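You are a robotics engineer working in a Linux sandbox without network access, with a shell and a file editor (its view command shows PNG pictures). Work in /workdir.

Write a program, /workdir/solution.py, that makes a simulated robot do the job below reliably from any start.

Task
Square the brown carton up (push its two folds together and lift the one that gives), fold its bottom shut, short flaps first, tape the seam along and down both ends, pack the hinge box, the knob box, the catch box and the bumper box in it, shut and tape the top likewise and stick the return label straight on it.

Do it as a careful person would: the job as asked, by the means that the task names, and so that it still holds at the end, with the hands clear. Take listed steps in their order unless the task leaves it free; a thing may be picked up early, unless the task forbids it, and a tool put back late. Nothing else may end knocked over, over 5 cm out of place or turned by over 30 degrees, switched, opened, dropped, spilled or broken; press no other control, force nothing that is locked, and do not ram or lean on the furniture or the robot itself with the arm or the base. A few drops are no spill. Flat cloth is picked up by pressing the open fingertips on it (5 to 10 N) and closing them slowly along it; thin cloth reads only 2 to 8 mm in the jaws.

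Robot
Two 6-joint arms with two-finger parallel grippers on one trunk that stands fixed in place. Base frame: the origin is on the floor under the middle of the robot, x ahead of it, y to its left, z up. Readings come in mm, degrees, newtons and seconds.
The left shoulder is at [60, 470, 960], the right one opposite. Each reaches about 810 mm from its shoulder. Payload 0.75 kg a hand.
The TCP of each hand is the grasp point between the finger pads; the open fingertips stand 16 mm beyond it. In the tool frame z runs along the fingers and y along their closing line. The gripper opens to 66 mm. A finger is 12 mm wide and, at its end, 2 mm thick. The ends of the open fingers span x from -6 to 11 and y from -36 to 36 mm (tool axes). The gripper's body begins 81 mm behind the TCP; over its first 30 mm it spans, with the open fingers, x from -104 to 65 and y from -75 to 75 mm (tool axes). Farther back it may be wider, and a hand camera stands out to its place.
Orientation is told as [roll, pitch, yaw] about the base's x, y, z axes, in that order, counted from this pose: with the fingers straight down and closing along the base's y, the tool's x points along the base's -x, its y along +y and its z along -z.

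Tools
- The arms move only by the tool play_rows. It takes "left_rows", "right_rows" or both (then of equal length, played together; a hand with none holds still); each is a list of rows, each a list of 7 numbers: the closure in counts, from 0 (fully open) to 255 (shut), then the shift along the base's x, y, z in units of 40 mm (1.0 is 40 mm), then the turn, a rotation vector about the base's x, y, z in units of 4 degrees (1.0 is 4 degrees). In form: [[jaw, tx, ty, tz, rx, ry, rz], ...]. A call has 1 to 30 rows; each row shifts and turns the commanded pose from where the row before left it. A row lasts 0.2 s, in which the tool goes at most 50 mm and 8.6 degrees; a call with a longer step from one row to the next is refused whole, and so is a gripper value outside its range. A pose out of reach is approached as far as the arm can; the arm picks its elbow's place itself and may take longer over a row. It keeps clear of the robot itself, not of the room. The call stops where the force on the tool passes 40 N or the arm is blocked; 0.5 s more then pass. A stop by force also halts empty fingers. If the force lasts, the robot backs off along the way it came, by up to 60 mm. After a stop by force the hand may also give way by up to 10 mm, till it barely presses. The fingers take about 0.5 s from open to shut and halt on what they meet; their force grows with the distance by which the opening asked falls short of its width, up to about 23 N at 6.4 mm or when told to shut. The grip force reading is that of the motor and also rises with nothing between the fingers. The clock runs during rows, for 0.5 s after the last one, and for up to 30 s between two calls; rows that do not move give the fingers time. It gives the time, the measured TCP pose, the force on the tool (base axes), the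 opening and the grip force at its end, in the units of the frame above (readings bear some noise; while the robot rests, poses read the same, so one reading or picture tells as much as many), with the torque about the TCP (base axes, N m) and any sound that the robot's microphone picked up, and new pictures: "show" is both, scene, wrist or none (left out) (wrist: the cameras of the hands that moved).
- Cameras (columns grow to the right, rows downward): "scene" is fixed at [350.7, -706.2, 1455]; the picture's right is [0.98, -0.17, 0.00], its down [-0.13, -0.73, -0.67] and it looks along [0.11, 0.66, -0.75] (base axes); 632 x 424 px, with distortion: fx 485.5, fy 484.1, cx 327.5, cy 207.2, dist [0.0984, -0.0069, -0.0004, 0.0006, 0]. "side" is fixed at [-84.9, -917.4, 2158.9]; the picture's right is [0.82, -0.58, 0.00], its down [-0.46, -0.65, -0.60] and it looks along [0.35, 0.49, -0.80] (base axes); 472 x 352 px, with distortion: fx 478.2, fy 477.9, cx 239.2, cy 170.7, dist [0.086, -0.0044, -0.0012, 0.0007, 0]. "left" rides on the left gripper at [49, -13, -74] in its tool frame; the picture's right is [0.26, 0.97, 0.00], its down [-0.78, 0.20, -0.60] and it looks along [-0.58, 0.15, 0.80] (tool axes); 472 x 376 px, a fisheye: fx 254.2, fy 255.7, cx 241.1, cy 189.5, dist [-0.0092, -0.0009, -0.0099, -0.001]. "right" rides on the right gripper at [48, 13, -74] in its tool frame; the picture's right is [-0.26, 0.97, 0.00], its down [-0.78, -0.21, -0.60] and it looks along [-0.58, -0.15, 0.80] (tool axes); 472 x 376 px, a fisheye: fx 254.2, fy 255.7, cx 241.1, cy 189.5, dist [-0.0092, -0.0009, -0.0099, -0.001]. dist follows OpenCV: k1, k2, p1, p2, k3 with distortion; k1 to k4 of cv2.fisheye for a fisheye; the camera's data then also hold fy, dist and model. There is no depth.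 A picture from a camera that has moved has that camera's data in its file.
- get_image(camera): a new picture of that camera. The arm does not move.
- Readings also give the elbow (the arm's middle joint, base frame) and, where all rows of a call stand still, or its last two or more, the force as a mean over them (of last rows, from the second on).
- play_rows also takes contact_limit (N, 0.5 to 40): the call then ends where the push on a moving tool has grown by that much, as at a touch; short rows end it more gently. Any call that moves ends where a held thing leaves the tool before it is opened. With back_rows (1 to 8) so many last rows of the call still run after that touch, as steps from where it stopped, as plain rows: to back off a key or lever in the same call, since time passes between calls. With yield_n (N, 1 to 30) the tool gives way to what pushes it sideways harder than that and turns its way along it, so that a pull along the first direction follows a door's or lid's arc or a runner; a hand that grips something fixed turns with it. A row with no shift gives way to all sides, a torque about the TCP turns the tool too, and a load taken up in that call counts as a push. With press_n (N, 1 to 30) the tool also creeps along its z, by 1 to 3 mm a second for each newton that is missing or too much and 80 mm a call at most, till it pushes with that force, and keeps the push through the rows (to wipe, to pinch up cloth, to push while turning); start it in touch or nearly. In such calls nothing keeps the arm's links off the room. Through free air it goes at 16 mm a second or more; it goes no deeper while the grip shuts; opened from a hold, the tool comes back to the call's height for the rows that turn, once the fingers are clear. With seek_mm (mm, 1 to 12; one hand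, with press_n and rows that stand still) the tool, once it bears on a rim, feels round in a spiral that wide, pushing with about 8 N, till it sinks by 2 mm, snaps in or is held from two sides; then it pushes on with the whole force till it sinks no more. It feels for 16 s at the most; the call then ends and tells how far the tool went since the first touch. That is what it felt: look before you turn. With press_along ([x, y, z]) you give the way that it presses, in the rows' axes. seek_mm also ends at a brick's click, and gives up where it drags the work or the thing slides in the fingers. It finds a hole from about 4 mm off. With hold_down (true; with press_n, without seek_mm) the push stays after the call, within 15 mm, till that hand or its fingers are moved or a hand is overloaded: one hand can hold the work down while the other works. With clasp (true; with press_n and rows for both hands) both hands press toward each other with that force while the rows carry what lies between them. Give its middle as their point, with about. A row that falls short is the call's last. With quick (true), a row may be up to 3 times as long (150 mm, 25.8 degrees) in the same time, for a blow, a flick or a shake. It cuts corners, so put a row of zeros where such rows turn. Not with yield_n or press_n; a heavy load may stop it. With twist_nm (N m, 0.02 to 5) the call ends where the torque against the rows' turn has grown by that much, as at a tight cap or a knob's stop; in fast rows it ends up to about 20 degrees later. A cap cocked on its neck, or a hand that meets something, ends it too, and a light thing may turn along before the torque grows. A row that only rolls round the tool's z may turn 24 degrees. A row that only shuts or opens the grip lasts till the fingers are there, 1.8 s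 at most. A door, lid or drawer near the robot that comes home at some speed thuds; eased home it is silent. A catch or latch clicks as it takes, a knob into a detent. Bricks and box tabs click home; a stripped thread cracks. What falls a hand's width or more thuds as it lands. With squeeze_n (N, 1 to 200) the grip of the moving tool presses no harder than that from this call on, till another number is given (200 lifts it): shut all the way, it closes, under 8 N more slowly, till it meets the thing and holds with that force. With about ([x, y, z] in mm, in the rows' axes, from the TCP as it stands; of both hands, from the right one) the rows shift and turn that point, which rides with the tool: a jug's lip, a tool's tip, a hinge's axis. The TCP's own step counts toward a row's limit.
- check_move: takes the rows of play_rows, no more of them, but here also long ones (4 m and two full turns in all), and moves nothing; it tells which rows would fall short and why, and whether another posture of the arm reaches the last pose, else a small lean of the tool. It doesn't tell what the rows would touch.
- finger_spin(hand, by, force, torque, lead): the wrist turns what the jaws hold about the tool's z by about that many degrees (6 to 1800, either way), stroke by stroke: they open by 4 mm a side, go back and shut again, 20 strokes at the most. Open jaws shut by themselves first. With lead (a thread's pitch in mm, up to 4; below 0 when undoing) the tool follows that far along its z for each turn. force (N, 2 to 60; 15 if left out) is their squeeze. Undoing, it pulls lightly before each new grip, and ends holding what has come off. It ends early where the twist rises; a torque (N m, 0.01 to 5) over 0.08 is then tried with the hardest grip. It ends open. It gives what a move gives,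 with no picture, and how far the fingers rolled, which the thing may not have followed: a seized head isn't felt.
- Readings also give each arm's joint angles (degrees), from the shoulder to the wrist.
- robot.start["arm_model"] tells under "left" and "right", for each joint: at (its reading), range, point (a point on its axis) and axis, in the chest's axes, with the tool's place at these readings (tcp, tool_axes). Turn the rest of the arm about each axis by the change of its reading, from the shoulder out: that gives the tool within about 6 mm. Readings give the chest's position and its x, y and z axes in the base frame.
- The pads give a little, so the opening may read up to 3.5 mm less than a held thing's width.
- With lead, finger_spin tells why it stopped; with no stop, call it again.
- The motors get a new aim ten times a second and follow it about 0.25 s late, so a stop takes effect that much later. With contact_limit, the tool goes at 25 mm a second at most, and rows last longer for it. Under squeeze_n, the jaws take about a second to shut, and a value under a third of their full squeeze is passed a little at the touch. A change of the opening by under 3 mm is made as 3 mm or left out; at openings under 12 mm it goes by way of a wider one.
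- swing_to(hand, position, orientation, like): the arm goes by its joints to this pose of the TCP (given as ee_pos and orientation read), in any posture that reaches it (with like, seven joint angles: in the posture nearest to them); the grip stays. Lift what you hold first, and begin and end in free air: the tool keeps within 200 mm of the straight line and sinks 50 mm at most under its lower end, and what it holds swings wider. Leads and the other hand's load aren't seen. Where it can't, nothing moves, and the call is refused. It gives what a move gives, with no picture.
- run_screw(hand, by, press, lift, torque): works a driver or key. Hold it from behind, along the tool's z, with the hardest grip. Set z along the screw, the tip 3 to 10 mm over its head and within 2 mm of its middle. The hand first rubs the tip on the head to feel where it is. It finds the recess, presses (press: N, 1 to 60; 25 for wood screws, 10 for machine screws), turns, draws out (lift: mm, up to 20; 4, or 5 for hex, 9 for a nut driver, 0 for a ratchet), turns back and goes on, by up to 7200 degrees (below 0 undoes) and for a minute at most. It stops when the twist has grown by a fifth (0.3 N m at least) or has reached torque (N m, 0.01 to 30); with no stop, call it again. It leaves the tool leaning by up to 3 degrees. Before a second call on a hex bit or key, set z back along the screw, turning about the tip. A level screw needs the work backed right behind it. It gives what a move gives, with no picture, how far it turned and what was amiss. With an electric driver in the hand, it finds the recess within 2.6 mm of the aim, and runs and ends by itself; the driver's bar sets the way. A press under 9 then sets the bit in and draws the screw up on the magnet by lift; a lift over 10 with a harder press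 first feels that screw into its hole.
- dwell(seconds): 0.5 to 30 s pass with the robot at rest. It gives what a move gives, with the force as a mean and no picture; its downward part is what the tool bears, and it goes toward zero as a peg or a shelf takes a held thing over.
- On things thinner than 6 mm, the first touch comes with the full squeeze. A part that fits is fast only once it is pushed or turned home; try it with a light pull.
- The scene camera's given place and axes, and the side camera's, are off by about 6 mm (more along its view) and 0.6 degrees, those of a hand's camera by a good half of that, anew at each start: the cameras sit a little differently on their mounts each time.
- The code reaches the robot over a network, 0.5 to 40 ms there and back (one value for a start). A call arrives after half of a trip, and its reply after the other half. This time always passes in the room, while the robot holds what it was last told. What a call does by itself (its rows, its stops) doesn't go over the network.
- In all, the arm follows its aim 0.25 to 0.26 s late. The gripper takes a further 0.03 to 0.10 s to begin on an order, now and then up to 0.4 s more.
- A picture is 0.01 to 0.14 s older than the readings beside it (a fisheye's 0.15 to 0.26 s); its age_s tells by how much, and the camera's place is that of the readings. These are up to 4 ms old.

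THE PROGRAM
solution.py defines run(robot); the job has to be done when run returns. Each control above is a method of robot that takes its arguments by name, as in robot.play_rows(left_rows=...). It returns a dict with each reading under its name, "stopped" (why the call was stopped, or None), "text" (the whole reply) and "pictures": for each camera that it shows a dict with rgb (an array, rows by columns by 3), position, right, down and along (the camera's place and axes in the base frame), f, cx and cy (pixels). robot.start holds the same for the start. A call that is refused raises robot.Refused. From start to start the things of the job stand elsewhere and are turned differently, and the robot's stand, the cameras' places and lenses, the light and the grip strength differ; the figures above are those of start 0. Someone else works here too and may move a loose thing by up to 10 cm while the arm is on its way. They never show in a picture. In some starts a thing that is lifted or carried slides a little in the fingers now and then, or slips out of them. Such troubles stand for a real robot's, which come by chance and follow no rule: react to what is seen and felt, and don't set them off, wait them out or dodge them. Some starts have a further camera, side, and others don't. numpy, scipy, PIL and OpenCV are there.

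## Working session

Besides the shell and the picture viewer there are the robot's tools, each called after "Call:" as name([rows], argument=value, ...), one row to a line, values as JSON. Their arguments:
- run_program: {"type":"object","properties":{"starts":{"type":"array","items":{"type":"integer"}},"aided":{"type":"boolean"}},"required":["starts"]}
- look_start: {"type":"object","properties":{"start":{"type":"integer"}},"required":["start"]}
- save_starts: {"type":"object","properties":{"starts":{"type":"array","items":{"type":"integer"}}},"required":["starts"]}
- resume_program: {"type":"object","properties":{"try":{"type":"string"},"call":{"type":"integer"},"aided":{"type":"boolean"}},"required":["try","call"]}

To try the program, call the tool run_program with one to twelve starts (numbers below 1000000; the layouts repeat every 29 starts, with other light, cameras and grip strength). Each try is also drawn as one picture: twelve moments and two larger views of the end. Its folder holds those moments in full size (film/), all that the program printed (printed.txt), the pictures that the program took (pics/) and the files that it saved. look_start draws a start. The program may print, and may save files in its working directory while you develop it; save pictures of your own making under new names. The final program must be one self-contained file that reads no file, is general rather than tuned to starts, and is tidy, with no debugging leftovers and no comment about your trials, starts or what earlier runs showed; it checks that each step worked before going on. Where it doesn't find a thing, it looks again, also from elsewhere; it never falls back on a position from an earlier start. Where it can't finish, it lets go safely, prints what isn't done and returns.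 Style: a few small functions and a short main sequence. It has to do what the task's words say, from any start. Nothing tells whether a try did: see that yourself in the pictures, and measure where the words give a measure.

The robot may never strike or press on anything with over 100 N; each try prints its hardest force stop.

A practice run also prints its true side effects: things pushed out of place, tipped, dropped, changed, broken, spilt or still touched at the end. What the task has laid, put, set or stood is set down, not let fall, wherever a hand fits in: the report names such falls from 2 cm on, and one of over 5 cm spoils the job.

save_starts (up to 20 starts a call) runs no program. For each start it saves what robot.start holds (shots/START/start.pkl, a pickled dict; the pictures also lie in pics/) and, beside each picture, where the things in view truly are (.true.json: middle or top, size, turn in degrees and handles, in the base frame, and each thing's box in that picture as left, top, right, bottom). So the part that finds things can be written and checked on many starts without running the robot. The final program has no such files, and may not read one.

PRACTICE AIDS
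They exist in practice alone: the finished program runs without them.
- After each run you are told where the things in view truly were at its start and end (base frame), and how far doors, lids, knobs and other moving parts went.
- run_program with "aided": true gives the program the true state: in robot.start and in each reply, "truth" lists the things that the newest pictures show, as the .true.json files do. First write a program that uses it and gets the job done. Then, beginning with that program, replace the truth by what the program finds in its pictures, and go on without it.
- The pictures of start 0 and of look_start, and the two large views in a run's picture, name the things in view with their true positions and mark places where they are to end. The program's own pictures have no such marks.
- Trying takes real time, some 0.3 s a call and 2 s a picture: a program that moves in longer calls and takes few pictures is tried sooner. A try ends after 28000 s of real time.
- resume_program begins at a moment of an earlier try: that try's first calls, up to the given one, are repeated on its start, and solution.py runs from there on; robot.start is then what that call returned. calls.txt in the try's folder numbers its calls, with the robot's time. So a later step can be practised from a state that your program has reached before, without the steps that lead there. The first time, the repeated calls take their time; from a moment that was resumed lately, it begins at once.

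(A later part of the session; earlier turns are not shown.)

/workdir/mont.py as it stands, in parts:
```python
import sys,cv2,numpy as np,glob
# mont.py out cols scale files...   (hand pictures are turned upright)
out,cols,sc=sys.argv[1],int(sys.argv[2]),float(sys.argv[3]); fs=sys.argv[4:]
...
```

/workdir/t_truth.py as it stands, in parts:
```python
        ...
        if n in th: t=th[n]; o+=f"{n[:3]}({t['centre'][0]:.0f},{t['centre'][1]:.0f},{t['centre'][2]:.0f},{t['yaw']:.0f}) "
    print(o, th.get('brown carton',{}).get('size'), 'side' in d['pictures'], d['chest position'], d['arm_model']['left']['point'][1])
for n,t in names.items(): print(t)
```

View /workdir/v/a.png

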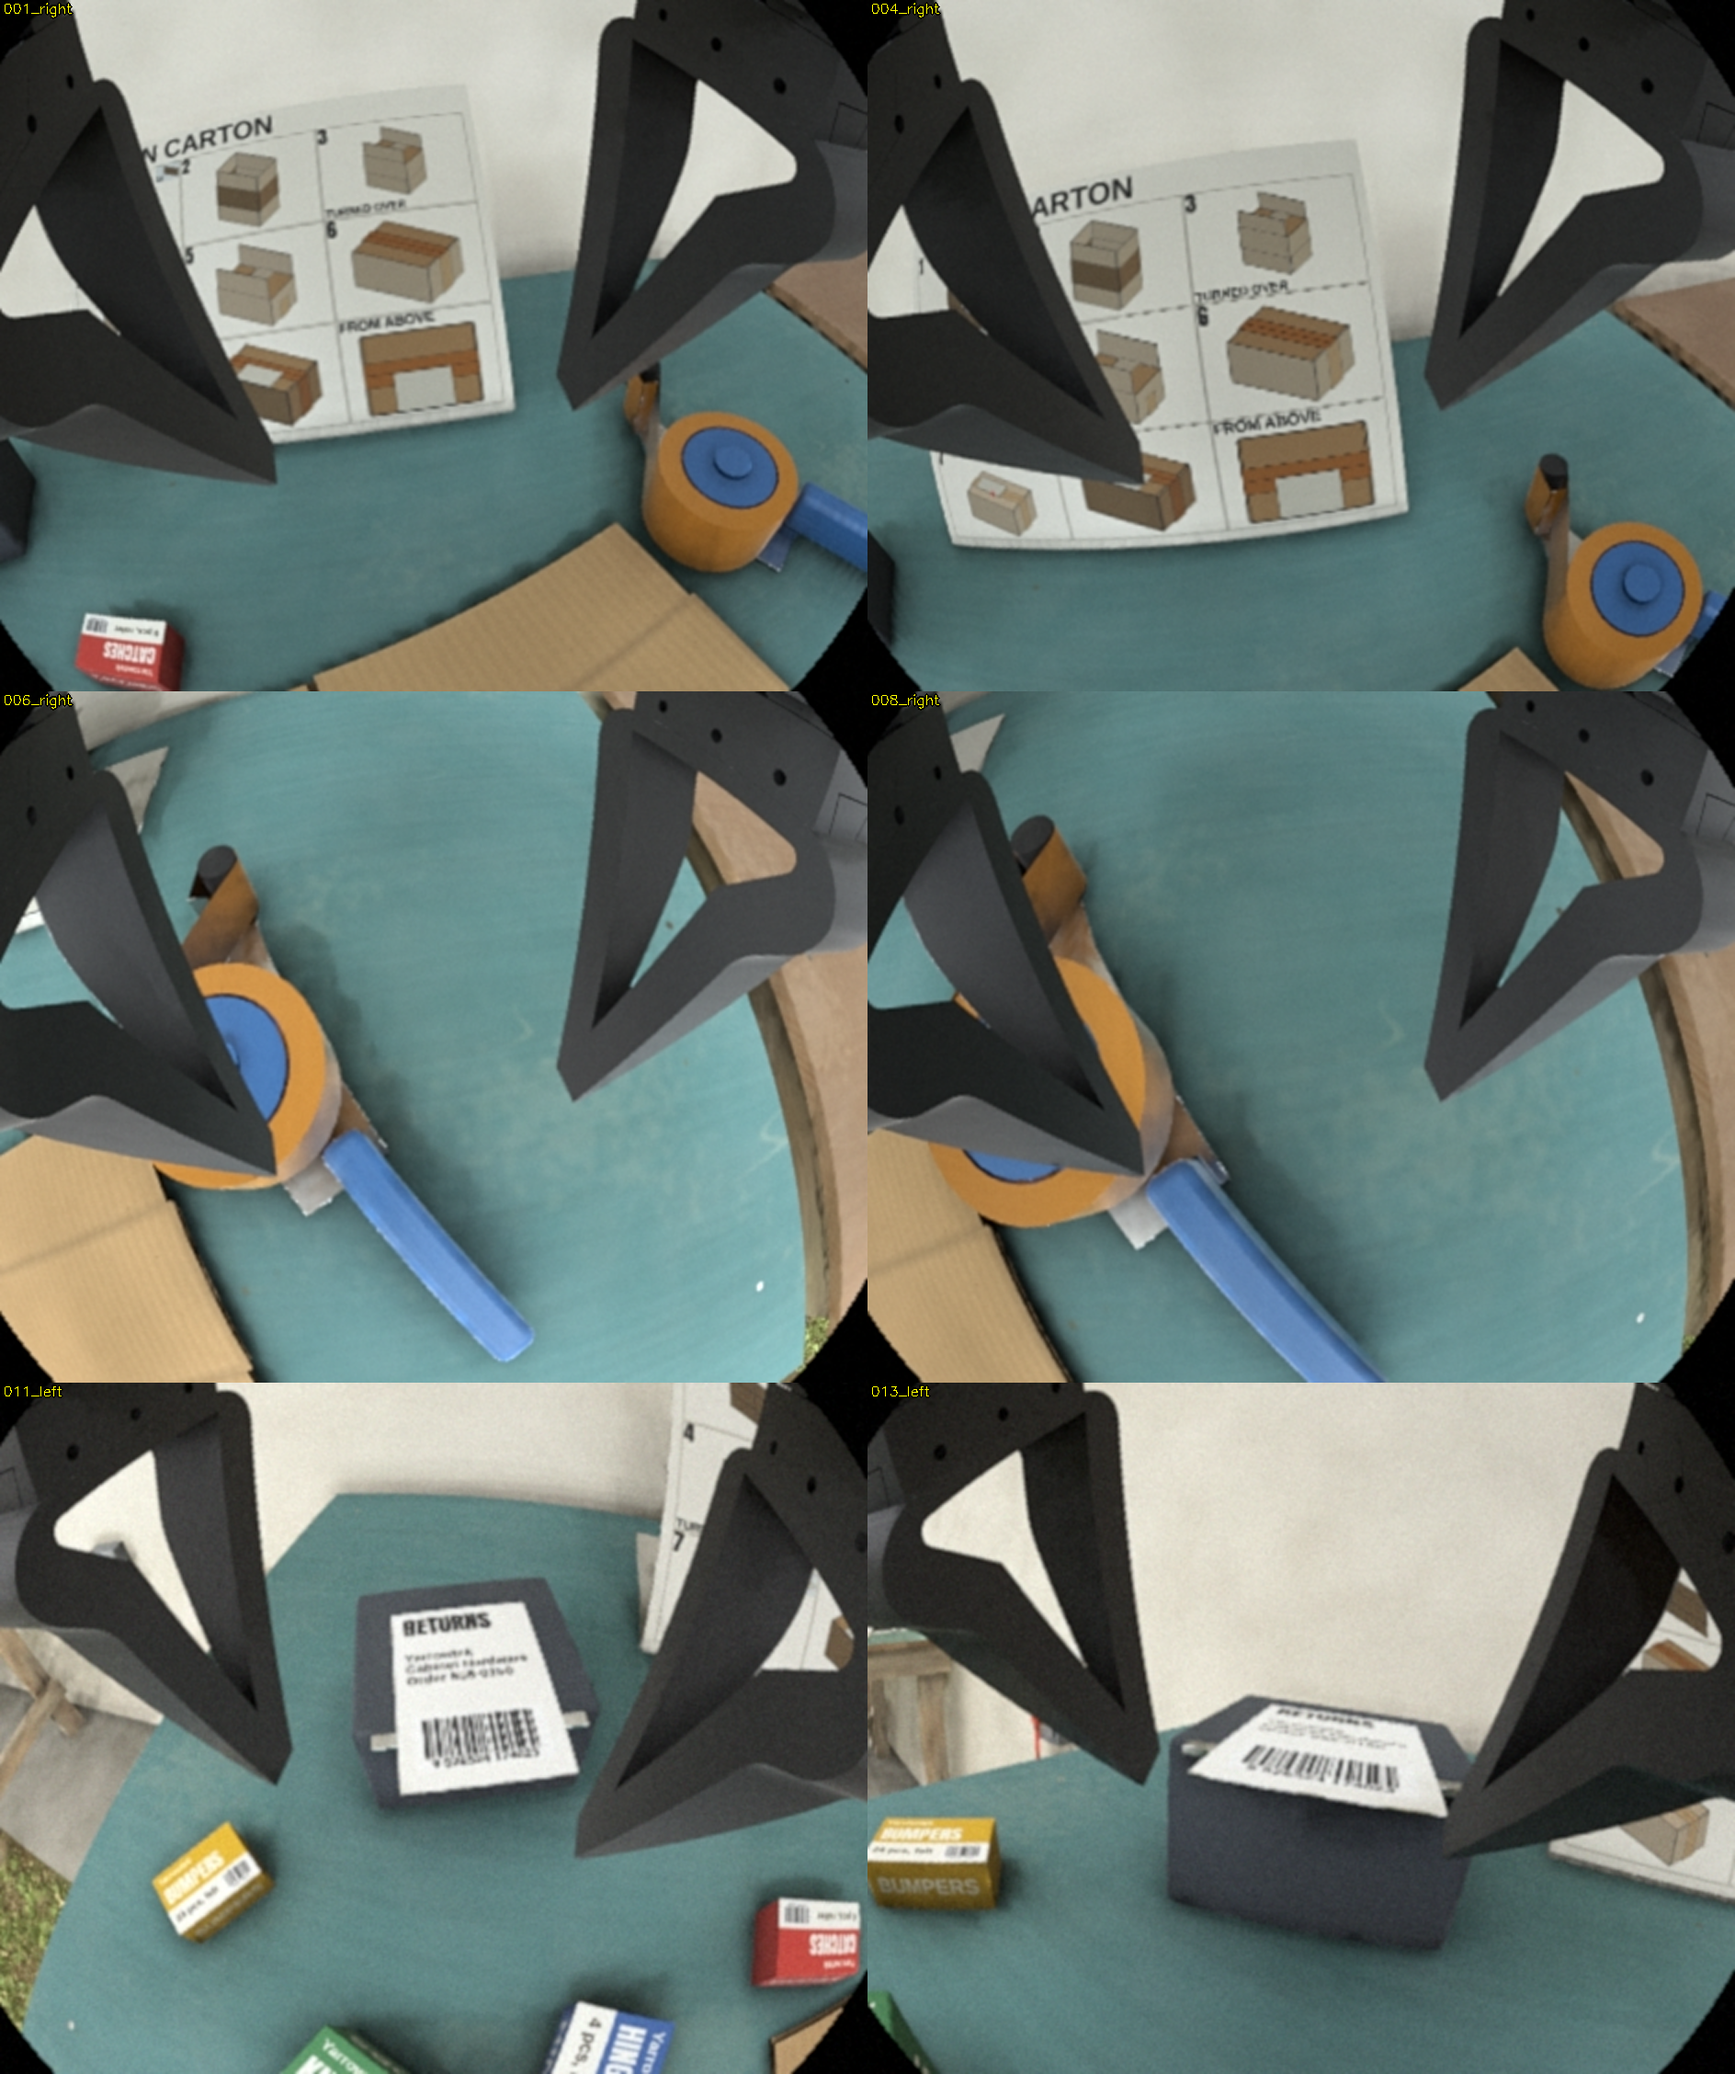

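```bash
cd /workdir; cat > geo.py <<'E'
import numpy as np, cv2, pickle, json, glob
from scipy.spatial.transform import Rotation as Rot
def project(c,P):
    P=np.asarray(P,float); d=P-np.asarray(c['position'])
    X=d@np.asarray(c['right']);Y=d@np.asarray(c['down']);Z=d@np.asarray(c['along'])
    k=c['dist']
    if c['model']=='fisheye':
        r=np.hypot(X,Y)+1e-9; t=np.arctan2(r,Z); t2=t*t
        s=t*(1+t2*(k[0]+t2*(k[1]+t2*(k[2]+t2*k[3]))))/r
        x,y=X*s,Y*s; bad=t>1.25
    else:
        x,y=X/Z,Y/Z; r2=x*x+y*y; g=1+r2*(k[0]+r2*(k[1]+r2*k[4])); bad=(Z<=0)|(r2>1.5)
        x,y=x*g+2*k[2]*x*y+k[3]*(r2+2*x*x),y*g+k[2]*(r2+2*y*y)+2*k[3]*x*y
    uv=np.stack([c['f']*x+c['cx'],c['fy']*y+c['cy']],-1); uv[bad]=-1e4
    return uv
def topview(c,z=740,x=(150,950),y=(-850,550),s=2.):
    xs=np.arange(x[1],x[0],-s);ys=np.arange(y[1],y[0],-s)
    X,Y=np.meshgrid(xs,ys,indexing='ij')
    uv=project(c,np.stack([X,Y,X*0+z],-1)).astype(np.float32)
    return cv2.remap(c['rgb'],uv[...,0],uv[...,1],cv2.INTER_LINEAR)
def start(s): return pickle.load(open(f'/workdir/shots/{s}/start.pkl','rb'))
def truth(s):
    th={}
    for f in glob.glob(f'/workdir/shots/{s}/pics/*.true.json'):
        for t in json.load(open(f))['things']: th[t['name']]=t
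    return th
def loadpic(f):
    c=json.load(open(f[:-4]+'.json')); c['rgb']=cv2.imread(f)[:,:,::-1].copy(); return c
E
cat > t_view.py <<'E'
from geo import *
ims=[]
for s in range(29):
    d=start(s); P=d['pictures']; c=P['side'] if P['side']['position'][2]<P['scene']['position'][2] else P['side']
    im=topview(P['side'],s=3.)[:,:,::-1].copy()
    for x in range(200,950,100): cv2.line(im,(0,int((950-x)/3)),(8,int((950-x)/3)),(0,0,255))
    for y in range(-800,550,100): cv2.line(im,(int((550-y)/3),0),(int((550-y)/3),8 if y else 30),(0,0,255))
    cv2.putText(im,str(s),(5,25),0,0.8,(0,0,255),2); ims.append(im)
    t=truth(s); print(s,[(n[:8],t[n]['centre'],t[n]['yaw']) for n in ('leaflet','blue tape gun','return label') if n in t], P['side']['position'])
ims+= [ims[0]*0]*3
cv2.imwrite('v/b.png',np.vstack([np.hstack(ims[i:i+4]) for i in range(0,32,4)]))
E
python3 t_view.py
```

```text
0 [('return l', [665.0, 201.0, 815.0], -70.0)] [ -84.9 -917.4 2158.9]
1 [('return l', [570.0, 155.0, 815.0], -90.0)] [ -233.  -1367.   1730.6]
2 [('leaflet', [719.0, -226.0, 873.0], -87.0), ('blue tap', [533.0, -604.0, 769.0], 3.0), ('return l', [647.0, 75.0, 815.0], -85.0)] [-103.7  512.1 1719. ]
3 [('return l', [570.0, 155.0, 815.0], -90.0)] [ 481.2  580.3 1511.9]
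4 [('return l', [562.0, 148.0, 815.0], -88.0)] [ -194.1 -1316.9  1903.1]
5 [('return l', [535.0, 50.0, 815.0], -90.0)] [-610.1 -872.1 2028.9]
6 [('return l', [637.0, 261.0, 815.0], -75.0)] [ 855.   679.5 1396.2]
7 [('return l', [618.0, 77.0, 815.0], -91.0)] [   97.9 -1344.8  1961.9]
8 [('return l', [633.0, 124.0, 815.0], -98.0)] [ -70.4  579.9 1909.3]
9 [('return l', [623.0, 65.0, 815.0], -73.0)] [ -137.2 -1182.5  2037.9]
10 [('blue tap', [495.0, -673.0, 769.0], 20.0), ('return l', [520.0, 148.0, 815.0], -111.0)] [ -113.6 -1146.1  2144.9]
11 [('return l', [581.0, 141.0, 815.0], -68.0)] [ 787.7  415.8 1558.2]
12 [('return l', [629.0, 140.0, 815.0], -104.0)] [ -96.7  316.4 1615.9]
13 [('return l', [544.0, 188.0, 815.0], -112.0)] [ 114.   528.9 1442.4]
14 [('return l', [610.0, 182.0, 815.0], -94.0)] [ 717.   532.3 1512.3]
15 [('return l', [530.0, 322.0, 815.0], -93.0)] [-580.  -708.3 2041.6]
16 [('return l', [530.0, 22.0, 815.0], -102.0)] [-151.5  400.4 1815.2]
17 [('return l', [582.0, 244.0, 815.0], -124.0)] [ 673.8  623.9 1429.7]
18 [('leaflet', [754.0, -83.0, 873.0], -84.0), ('return l', [606.0, 232.0, 815.0], -92.0)] [ 163.  -657.9 2011.1]
19 [('return l', [627.0, 166.0, 815.0], -100.0)] [ -120.4 -1360.8  1731.5]
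20 [('return l', [620.0, 155.0, 815.0], -90.0)] [ 808.8 -475.5 1642.2]
21 [('return l', [577.0, 128.0, 815.0], -92.0)] [ 658.   374.5 1624.8]
22 [('return l', [523.0, 255.0, 815.0], -84.0)] [ 679.9 -672.5 1411.4]
23 [('return l', [570.0, 140.0, 815.0], -81.0)] [  77.8 -553.8 1561.2]
24 [('return l', [576.0, 136.0, 815.0], -63.0)] [ 695.1 -567.2 1536.1]
25 [('return l', [592.0, 64.0, 815.0], -119.0)] [ 192.5 -933.1 1802.1]
26 [('return l', [563.0, 86.0, 815.0], -62.0)] [ 136.2 -788.8 1439.5]
27 [('return l', [668.0, 186.0, 815.0], -90.0)] [ 839.   392.7 1548.6]
28 [('blue tap', [565.0, -587.0, 769.0], 21.0), ('return l', [608.0, 89.0, 815.0], -73.0)] [ 720.1  460.9 1522.4]
```

View /workdir/v/b.png

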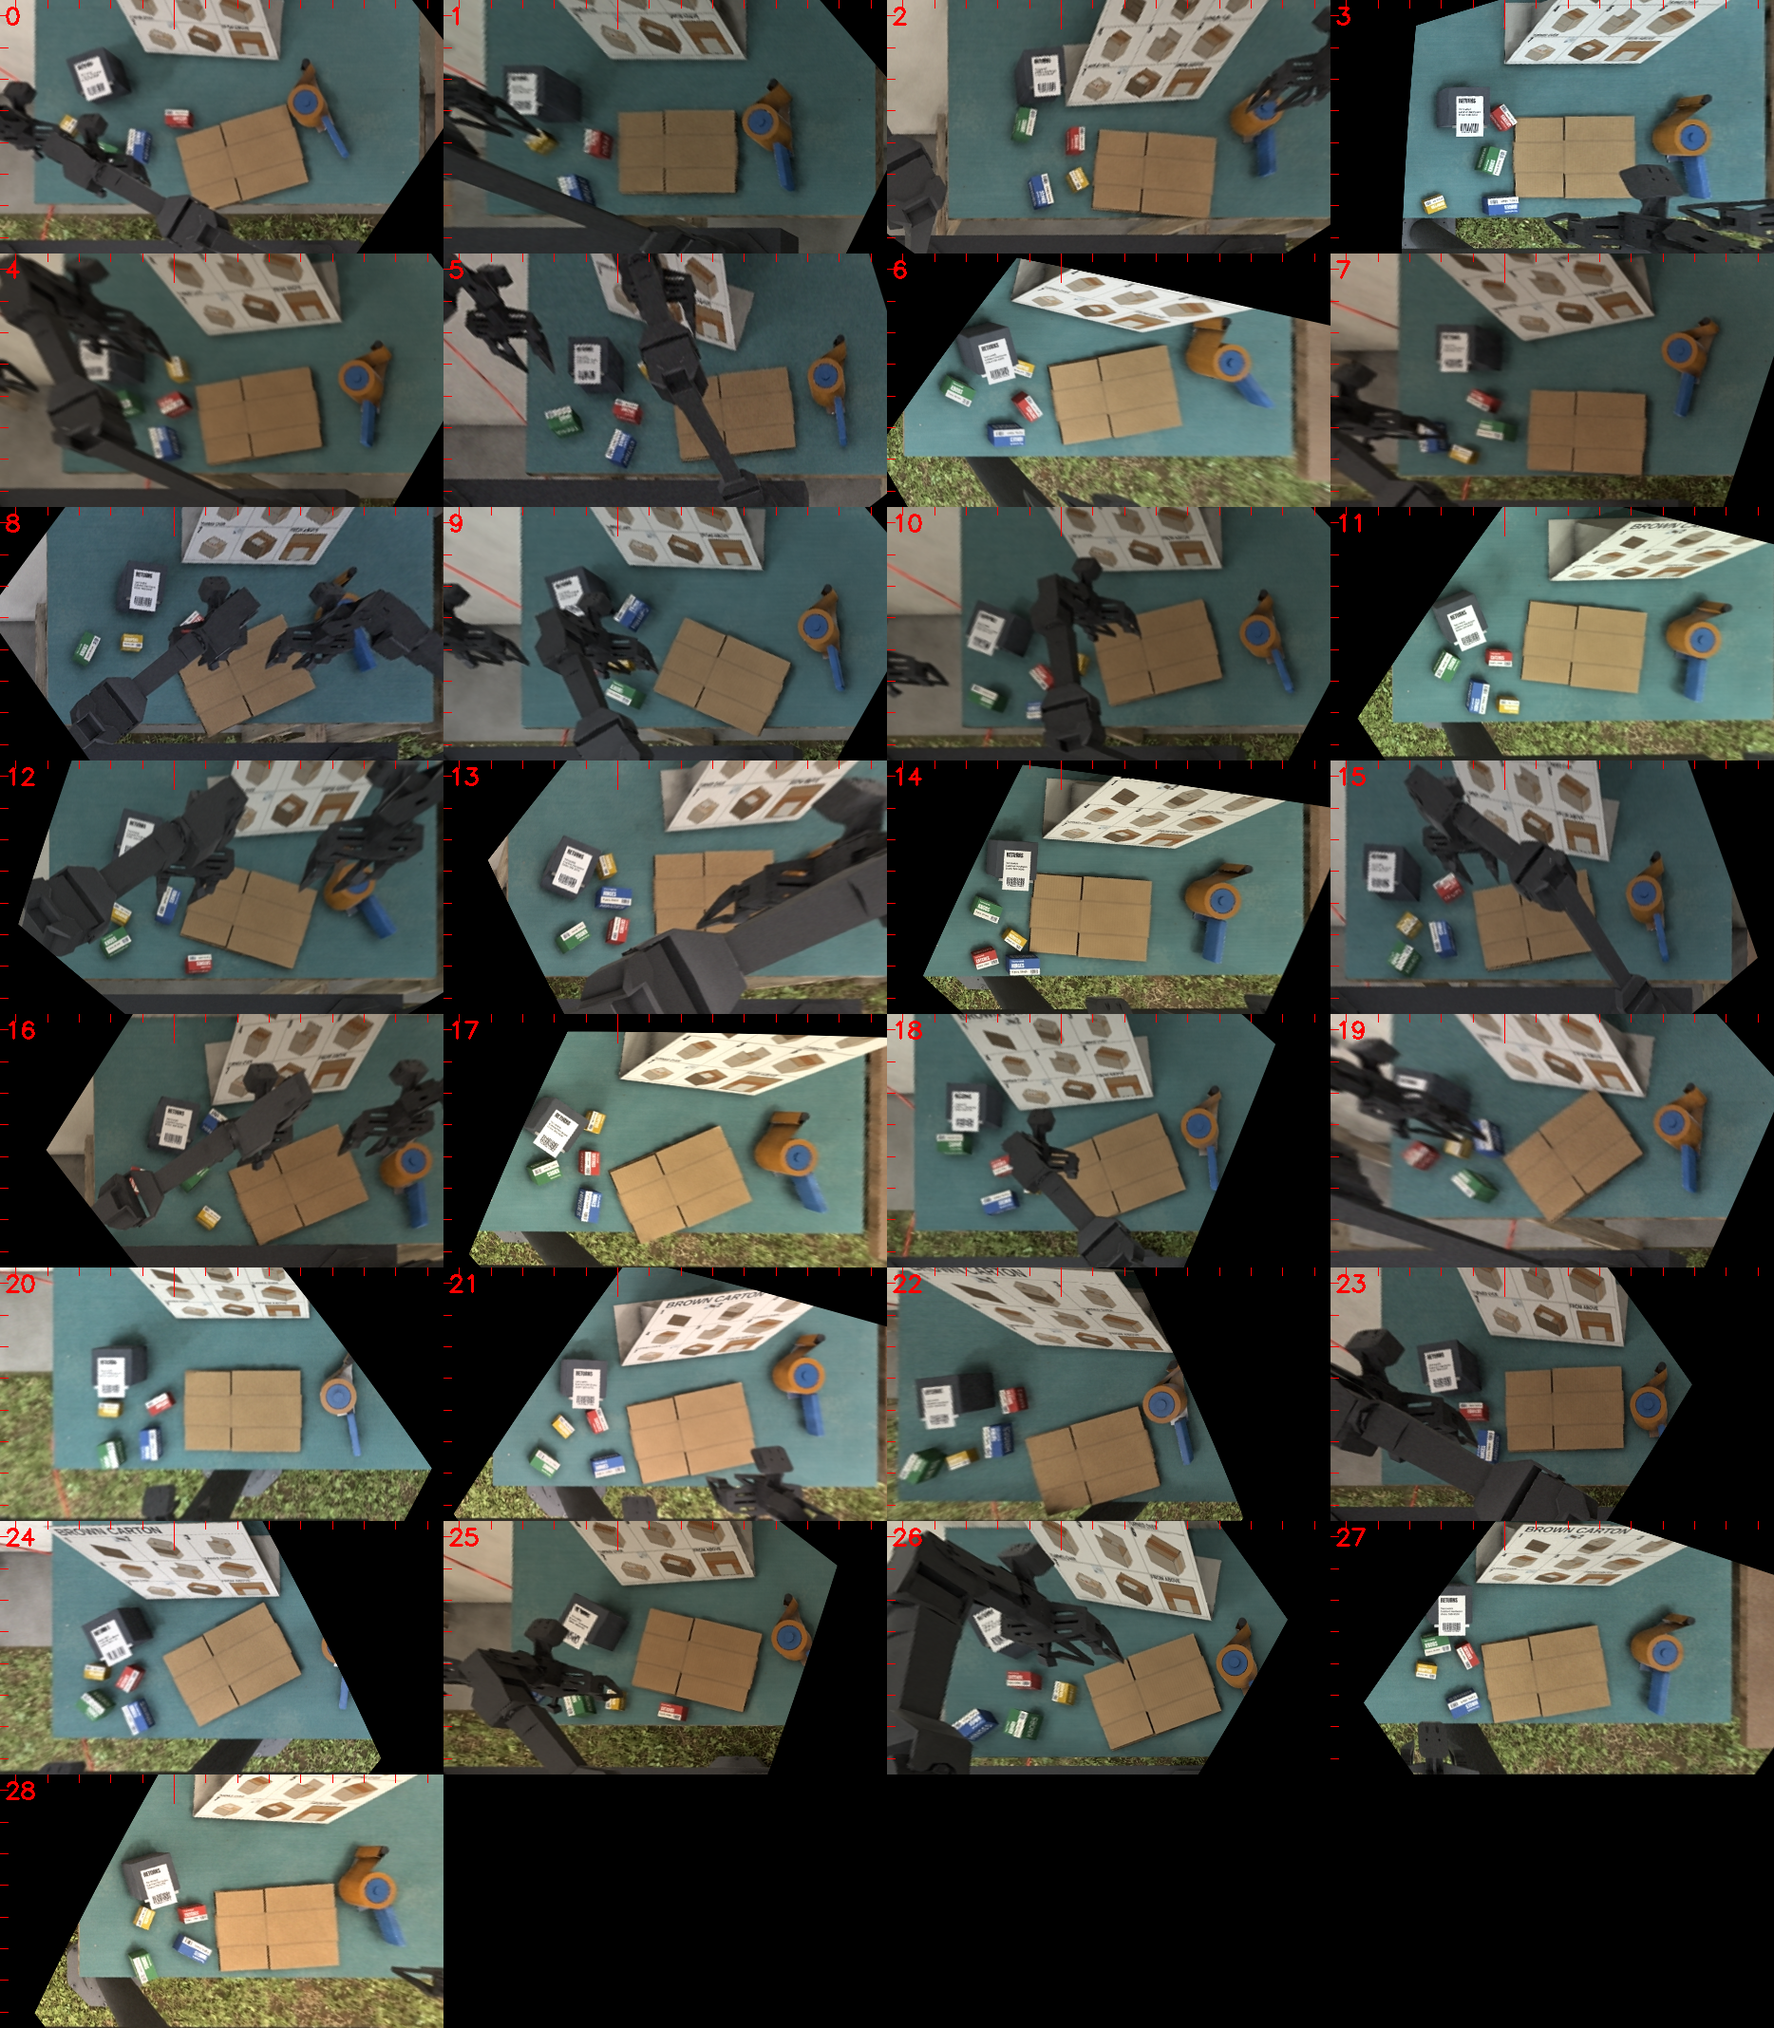

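```bash
cd /workdir; mkdir -p src exp; cat > src/core.py <<'E'
import time

import cv2
import numpy as np
from scipy.optimize import least_squares
from scipy.spatial.transform import Rotation

TABLE = 740.0
UP = np.array([0.0, 0.0, 1.0])
SIDES = ("left", "right")
SHOULDER = {"left": np.array([60.0, 470.0, 960.0]), "right": np.array([60.0, -470.0, 960.0])}
TIP = 16.0
OPEN, SHUT = 0, 255


def vec(*v):
    return np.array(v, float)


def unit(v):
    return np.asarray(v, float) / np.linalg.norm(v)


def heading(deg):
    return vec(np.cos(np.radians(deg)), np.sin(np.radians(deg)), 0)


def bearing(v):
    return float(np.degrees(np.arctan2(v[1], v[0])))


def wrap(deg, period=360.0):
    return (deg + period / 2) % period - period / 2


def turn(axis, deg):
    return Rotation.from_rotvec(unit(axis) * np.radians(deg)).as_matrix()


def rotvec(R):
    return Rotation.from_matrix(R).as_rotvec(degrees=True)


def tool(azimuth, tilt, roll=0.0):
    """Tool axes: fingers lean from straight down by tilt towards azimuth, then roll about themselves."""
    return turn(UP, azimuth) @ turn((0, 1, 0), -tilt) @ np.diag([-1.0, 1, -1]) @ turn(UP, roll)


def joints(side, p, R):
    """Waist, shoulder, elbow, forearm roll, wrist bend and wrist roll for a TCP pose; None if too far."""
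    w = p - 200 * R[:, 2] - SHOULDER[side]
    r, d = np.hypot(w[0], w[1]), np.linalg.norm(w)
    if d >= 605.5 or d < 60:
        return None
    upper = np.degrees(np.arctan2(r, w[2]) - np.arccos((305.9 ** 2 + d * d - 300.0 ** 2) / (2 * 305.9 * d)))
    fore = upper + 180 - np.degrees(np.arccos((305.9 ** 2 + 300.0 ** 2 - d * d) / (2 * 305.9 * 300)))
    M = tool(bearing(w), 180 - fore).T @ R
    a, b, c = Rotation.from_matrix(M).as_euler("ZYZ", degrees=True)
    return vec(bearing(w), upper - 11.3, fore - upper + 11.3, a, b, c)


class Hand:
    def __init__(self, name):
        self.name, self.jaw = name, OPEN

    def read(self, reply, resync):
        self.p = vec(*reply[self.name + "_ee_pos"])
        self.R = Rotation.from_euler("xyz", reply[self.name + "_orientation"], degrees=True).as_matrix() @ tool(0, 0)
        self.force = vec(*reply[self.name + "_contact_force"])
        self.width = reply[self.name + "_gripper_width"]
        self.q = vec(*reply[self.name + "_joint angles"])
        if resync:
            self.aim, self.aim_R = self.p.copy(), self.R.copy()


class Rig:
    """The two arms, with the commanded poses kept track of."""

    def __init__(self, robot):
        self.robot = robot
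        self.left, self.right = Hand("left"), Hand("right")
        self.pictures = {}
        self.note(robot.start, SIDES)

    def note(self, reply, resync=()):
        self.reply = reply
        self.pictures.update(reply.get("pictures") or {})
        if "left_ee_pos" in reply:
            for hand in (self.left, self.right):
                hand.read(reply, hand.name in resync)
        return reply

    def look(self, camera):
        return self.note(self.robot.get_image(camera=camera))["pictures"][camera]

    def move(self, left=None, right=None, speed=150.0, spin=35.0, rest=0, **options):
        """Both hands go through their way points (TCP, axes[, jaw]) together. Returns why they stopped early."""
        paths = {h: ([w] if isinstance(w, tuple) else w) for h, w in ((self.left, left), (self.right, right)) if w}
        steps = {h: [(h.aim, h.aim_R, h.jaw)] for h in paths}
        for i in range(max(map(len, paths.values()))):
            legs = {}
            for h, path in paths.items():
                p0, R0, jaw = steps[h][-1]
                p1, R1, *rest_of = path[min(i, len(path) - 1)]
                legs[h] = (p0, R0, p1 - p0, rotvec(R1 @ R0.T), rest_of[0] if rest_of else jaw)
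            n = max(1, int(np.ceil(max(max(np.linalg.norm(d) / speed, np.linalg.norm(w) / spin)
                                       for _, _, d, w, _ in legs.values()) / 0.2)))
            for h, (p0, R0, d, w, jaw) in legs.items():
                steps[h] += [(p0 + d * k / n, Rotation.from_rotvec(w * k / n, degrees=True).as_matrix() @ R0, jaw)
                             for k in range(1, n + 1)]
        for h in steps:
            steps[h] += steps[h][-1:] * rest
        total = len(steps[h]) - 1
        for first in range(0, total, 30):
            rows = {}
            for h, s in steps.items():
                part = s[first:first + 31]
                rows[h.name + "_rows"] = [[int(b[2]), *map(float, (b[0] - a[0]) / 40), *map(float, rotvec(b[1] @ a[1].T) / 4)]
                                          for a, b in zip(part, part[1:])]
                h.aim, h.aim_R, h.jaw = part[-1]
            reply = self.robot.play_rows(**rows, **options)
            self.note(reply, [h.name for h in steps] if reply["stopped"] else ())
            if reply["stopped"]:
                return reply["stopped"]
        return None

    def go(self, hand, path, **options):
        return self.move(**{hand.name: path}, **options)

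    def grip(self, hand, jaw, **options):
        return self.go(hand, (hand.aim, hand.aim_R, jaw), rest=2, **options)


def at_tip(point, R, *jaw):
    """The way point that puts the fingertips at a point."""
    return (point - TIP * R[:, 2], R, *jaw)
E
cat > src/dev.py <<'E'

np.set_printoptions(precision=1, suppress=True, linewidth=200)
KNOWN = {}
def truth(rig):
    now = {t['name'].replace('brown carton ', ''): t for t in rig.reply.get('truth', [])}
    KNOWN.update(now)
    return now
def log(rig, tag='', parts=True):
    r = rig.reply; T = truth(rig)
    s = f"[{tag}] t={r.get('time_s')}"
    for h in (rig.left, rig.right):
        s += f" | {h.name[0]} tip={h.p + TIP * h.R[:, 2]} err={h.p - h.aim} {np.linalg.norm(rotvec(h.R @ h.aim_R.T)):.1f}d F={h.force} w={h.width}"
    if r.get('stopped'): s += ' STOP ' + str(r['stopped'])[:150]
    for k in r:
        if 'sound' in k or 'heard' in k: s += f' {k}={r[k]}'
    print(s)
    if parts:
        o = '     '
        for n, t in T.items():
            if 'now' in t: o += ''.join(w[0] for w in n.replace('back','K').split()) + f"={t['now']:.0f} "
        for n in ('brown carton', 'inside', 'blue tape gun') + (tuple(parts) if parts is not True else ()):
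            if n in T: t = T[n]; o += f" {n[-6:]}:{t.get('centre', t.get('top'))} y{t['yaw']} t{t.get('tilt')}"
        print(o)
def snap(rig, *cams):
    for c in cams or ('scene',): rig.look(c)
def flat_frame(T):
    t = T['back wall']; c = vec(*t['centre']); u = unit((vec(*t['pivot']) - c) * vec(1, 1, 0))
    a = vec(*t['axis']); u = unit(np.cross(UP, a))
    if u[1] > 0: u = -u
    c[2] = TABLE
    return c - 75 * u, u, np.cross(UP, u)
E
cat > mk.sh <<'E'
#!/bin/bash
cd /workdir; cat src/core.py src/dev.py "$@" > solution.py; python3 -m py_compile solution.py
E
chmod +x mk.sh
cat > t_kin.py <<'E'
exec(open('src/core.py').read())
np.set_printoptions(precision=1, suppress=True)
def R(o): return Rotation.from_euler('xyz',o,degrees=True).as_matrix()@tool(0,0)
print(joints('right',vec(555.5, -232.6, 957.8),R([0.3, -24.0, 0.1])),[29.7, 25.8, 0.0, 76.5, -13.5, 57.2, 34.8])
print(joints('left',vec(569.4, 170.7, 832.2),R([0.4, -39.9, 19.5])),[41.4, 45.3, 0.0, 73.2, -46.8, 50.6, 88.3])
print(joints('right',vec(602.4, -598.5, 936.4),R([0.8, 1.3, 1.0])),[-13.5, 48.1, 0.0, 38.1, 0.5, 95.3, -14.5])
E
python3 t_kin.py
cat > exp/e1.py <<'E'
def run(robot):
    t0=time.time()
    rig=Rig(robot); L,R=rig.left,rig.right
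    c,u,v=flat_frame(truth(rig)); print(c,u,v)
    au=bearing(u)
    RL=tool(au+20,35); RR=tool(au+180-20,30)
    lf=c-185*u; rf=c+185*u
    rig.move(left=at_tip(lf-20*u+80*UP,RL,SHUT),right=at_tip(rf+20*u+80*UP,RR,SHUT)); log(rig,'above'); snap(rig,'scene','left','right')
    print(L.q,R.q)
    for z in (20,10,5,0,-5,-10,0):
        rig.move(left=at_tip(lf-20*u+z*UP,RL),right=at_tip(rf+20*u+z*UP,RR),speed=60,rest=2); log(rig,f'z{z}',False)
    snap(rig,'scene','left','right')
    rig.move(left=at_tip(lf+2*u,RL),right=at_tip(rf-2*u,RR),speed=30,rest=2); log(rig,'touch')
    snap(rig,'scene','left','right')
    hinge=c+35*u
    for a in (5,10,20,30,45,60,75,90):
        p=hinge+146*(np.cos(np.radians(a))*u+np.sin(np.radians(a))*UP)
        rig.move(right=at_tip(p,RR),speed=40,rest=2); snap(rig); log(rig,f'a{a}')
    rig.move(right=at_tip(p+60*u,RR),speed=40,rest=2); snap(rig); log(rig,f'rel')
    rig.move(right=at_tip(p+140*u+40*UP,RR),speed=80,rest=5); snap(rig); log(rig,f'rel')
    print(time.time()-t0)
E
./mk.sh exp/e1.py
```

```text
[ 29.7  25.6  76.7 -13.5  57.1  34.8] [29.7, 25.8, 0.0, 76.5, -13.5, 57.2, 34.8]
[-41.4  45.2  73.3  46.9  50.6 -88.4] [41.4, 45.3, 0.0, 73.2, -46.8, 50.6, 88.3]
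[-13.5  48.1  38.    0.5  95.4 -14.4] [-13.5, 48.1, 0.0, 38.1, 0.5, 95.3, -14.5]
```

Call:
run_program(starts=[15], aided=true)

```text
start 15: the program ran to its end; ended at 33 s after 38 calls; force stops 2, the hardest at 40 N; side effects: none; picture: runs/004_start15/film.png
truly, at the start (base frame, mm): brown carton middle [428.0, -33.0, 742.0], turned -80.0 degrees; hinge box middle [375.0, 179.0, 755.0], turned -167.0 degrees; brown carton inside top [384.0, -40.0, 818.0], turned -80.0 degrees; knob box middle [308.0, 296.0, 760.0], turned -29.0 degrees; catch box middle [534.0, 162.0, 754.0], turned 122.0 degrees; bumper box middle [419.0, 286.0, 752.0], turned -36.0 degrees; return label middle [530.0, 322.0, 815.0], turned -93.0 degrees; brown carton front bottom flap middle [340.0, -48.0, 742.0], turned to 0.0 degrees (shut 90.0, open 0.0); brown carton left bottom flap middle [338.0, -13.0, 748.0], turned to 0.0 degrees (shut 90.0, open 0.0); brown carton back bottom flap middle [366.0, -196.0, 751.0], turned to 0.0 degrees (shut 90.0, open 0.0); brown carton left wall middle [421.0, 2.0, 748.0], turned to 2.0 degrees (shut 90.0, open 0.0); brown carton back wall middle [454.0, -180.0, 751.0], turned to 178.0 degrees (shut 90.0, open 0.0); brown carton right bottom flap middle [376.0, -230.0, 744.0], turned to -0.0 degrees (shut 90.0, open 0.0); brown carton right wall middle [460.0, -215.0, 744.0], turned to 2.0 degrees (shut 90.0, open 0.0); label feeder middle [556.0, 320.0, 777.0], turned -93.0 degrees; brown carton left top flap middle [505.0, 17.0, 748.0], turned to 0.0 degrees (shut 90.0, open 0.0)
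truly, at the end (base frame, mm): brown carton middle [427.0, -25.0, 742.0], turned -80.0 degrees; hinge box middle [375.0, 179.0, 755.0], turned -167.0 degrees; brown carton inside top [383.0, -33.0, 818.0], turned -80.0 degrees; knob box middle [308.0, 296.0, 760.0], turned -29.0 degrees; catch box middle [534.0, 162.0, 754.0], turned 122.0 degrees; bumper box middle [419.0, 286.0, 752.0], turned -36.0 degrees; return label middle [530.0, 322.0, 815.0], turned -93.0 degrees; brown carton left wall middle [421.0, 10.0, 748.0], turned to 2.0 degrees (shut 90.0, open 0.0); brown carton left bottom flap middle [337.0, -5.0, 748.0], turned to 0.0 degrees (shut 90.0, open 0.0); brown carton left top flap middle [504.0, 24.0, 748.0], turned to 0.0 degrees (shut 90.0, open 0.0); brown carton front bottom flap middle [339.0, -40.0, 742.0], turned to 0.0 degrees (shut 90.0, open 0.0); brown carton front top flap middle [514.0, -10.0, 742.0], turned to 0.0 degrees (shut 90.0, open 0.0); brown carton right wall middle [458.0, -208.0, 744.0], turned to 2.0 degrees (shut 90.0, open 0.0); brown carton back wall middle [452.0, -173.0, 751.0], turned to 178.0 degrees (shut 90.0, open 0.0); brown carton right bottom flap middle [374.0, -222.0, 744.0], turned to -0.0 degrees (shut 90.0, open 0.0); brown carton right top flap middle [542.0, -193.0, 744.0], turned to -0.0 degrees (shut 90.0, open 0.0)
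truly, parts that move: brown carton front bottom flap turns from 90 (shut) to 0 (open) degrees: 0 at the start, 0 to 0 on the way, 0 at the end; brown carton left bottom flap turns from 90 (shut) to 0 (open) degrees: 0 at the start, 0 to 0 on the way, 0 at the end; brown carton back bottom flap turns from 90 (shut) to 0 (open) degrees: 0 at the start, 0 to 0 on the way, 0 at the end; brown carton left wall turns from 90 (shut) to 0 (open) degrees: 2 at the start, 2 to 2 on the way, 2 at the end; brown carton back wall turns from 90 (shut) to 0 (open) degrees: 178 at the start, 178 to 178 on the way, 178 at the end; brown carton right bottom flap turns from 90 (shut) to 0 (open) degrees: -0 at the start, -0 to -0 on the way, -0 at the end; brown carton right wall turns from 90 (shut) to 0 (open) degrees: 2 at the start, 2 to 2 on the way, 2 at the end; brown carton left top flap turns from 90 (shut) to 0 (open) degrees: 0 at the start, 0 to 0 on the way, 0 at the end
.1  0. ] 0.3d F=[ 1.2 -2.   0.7] w=0.0 | r tip=[ 468.3 -278.6  781. ] err=[-2.1 -2.8 -8.9] 0.8d F=[ 1.7 -0.2 -5. ] w=0.0
     rw=2 lw=2 Kw=178 rbf=-0 lbf=0 rtf=-0 ltf=0 Kbf=0 Ktf=0  carton:[427.0, -25.0, 742.0] y-80.0 t0 inside:[383.0, -33.0, 818.0] y-80.0 tNone
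[a30] t=None | l tip=[409.1  92.5 748.2] err=[-0.5  0.2  0. ] 0.3d F=[-0.2 -2.3 -0.1] w=0.0 | r tip=[ 464.2 -269.3  803.5] err=[-4.3 -4.1 -9.4] 1.2d F=[-0.8  0.2 -3.4] w=0.0
     lw=2 rw=2 Kw=178 lbf=0 rbf=-0 ltf=0 rtf=-0 Kbf=0 Ktf=0  carton:[427.0, -25.0, 742.0] y-80.0 t0 inside:[383.0, -33.0, 818.0] y-80.0 tNone
[a45] t=None | l tip=[409.3  92.5 747.8] err=[-0.3  0.2 -0.4] 0.3d F=[ 1.  -1.3 -0.5] w=0.0 | r tip=[ 462.6 -246.5  831.2] err=[ -1.9  -4.  -11.9] 1.3d F=[ 0.2  0.2 -4.2] w=0.0
     lw=2 rw=2 Kw=178 lbf=0 ltf=0 rbf=-0 rtf=-0 Kbf=0 Ktf=0  carton:[427.0, -25.0, 742.0] y-80.0 t0 inside:[383.0, -33.0, 818.0] y-80.0 tNone
[a60] t=None | l tip=[409.3  92.6 747.8] err=[-0.3  0.3 -0.4] 0.3d F=[ 0.6 -0.9  0.8] w=0.0 | r tip=[ 457.8 -215.4  853.6] err=[ -1.5  -2.7 -12.7] 1.3d F=[ 0.4 -0.5 -3.6] w=0.0
     lw=2 rw=2 lbf=0 Kw=178 ltf=0 rbf=-0 Kbf=0 rtf=-0 Ktf=0  carton:[427.0, -25.0, 742.0] y-80.0 t0 inside:[383.0, -33.0, 818.0] y-80.0 tNone
[a75] t=None | l tip=[409.2  92.6 747.8] err=[-0.4  0.3 -0.4] 0.3d F=[ 1.  -0.8  0.2] w=0.0 | r tip=[ 453.3 -181.9  868.8] err=[ -0.   -3.8 -12.1] 1.3d F=[-0.4 -0.6 -4.1] w=0.0
     lw=2 lbf=0 ltf=0 Kw=178 rw=2 fbf=0 Kbf=0 ftf=0 Ktf=0  carton:[427.0, -25.0, 742.0] y-80.0 t0 inside:[383.0, -33.0, 818.0] y-80.0 tNone
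[a90] t=None | l tip=[409.2  92.7 747.8] err=[-0.4  0.4 -0.4] 0.3d F=[-0.1 -1.5 -0.2] w=0.0 | r tip=[ 447.4 -145.   882.8] err=[ 0.3 -4.2 -3.2] 0.8d F=[-4.9 -3.   0.6] w=0.0
     lw=2 lbf=0 ltf=0 Kw=178 fbf=0 ftf=0 rw=2 Kbf=0 Ktf=0  carton:[427.0, -25.0, 742.0] y-80.0 t0 inside:[383.0, -33.0, 818.0] y-80.0 tNone
[rel] t=None | l tip=[409.2  92.8 747.8] err=[-0.4  0.5 -0.4] 0.3d F=[ 0.8 -0.8  0. ] w=0.0 | r tip=[ 460.6 -201.3  877.7] err=[ 3.3 -1.4 -8.2] 0.9d F=[ 5.7  3.2 -1.9] w=0.0
     lw=2 lbf=0 ltf=0 Kw=178 rw=2 fbf=0 ftf=0 rtf=-0 Ktf=0  carton:[427.0, -25.0, 742.0] y-80.0 t0 inside:[383.0, -33.0, 818.0] y-80.0 tNone
[rel] t=None | l tip=[409.1  92.8 747.8] err=[-0.5  0.5 -0.4] 0.3d F=[ 0.1 -1.4  0.2] w=0.0 | r tip=[ 470.  -279.9  915.6] err=[ -0.8  -1.3 -10.4] 1.3d F=[-0.2 -0.4 -3.8] w=0.0
     lw=2 lbf=0 ltf=0 fbf=0 ftf=0 rw=2 Kw=178 rbf=-0 rtf=-0  carton:[427.0, -25.0, 742.0] y-80.0 t0 inside:[383.0, -33.0, 818.0] y-80.0 tNone
89.21947169303894
```

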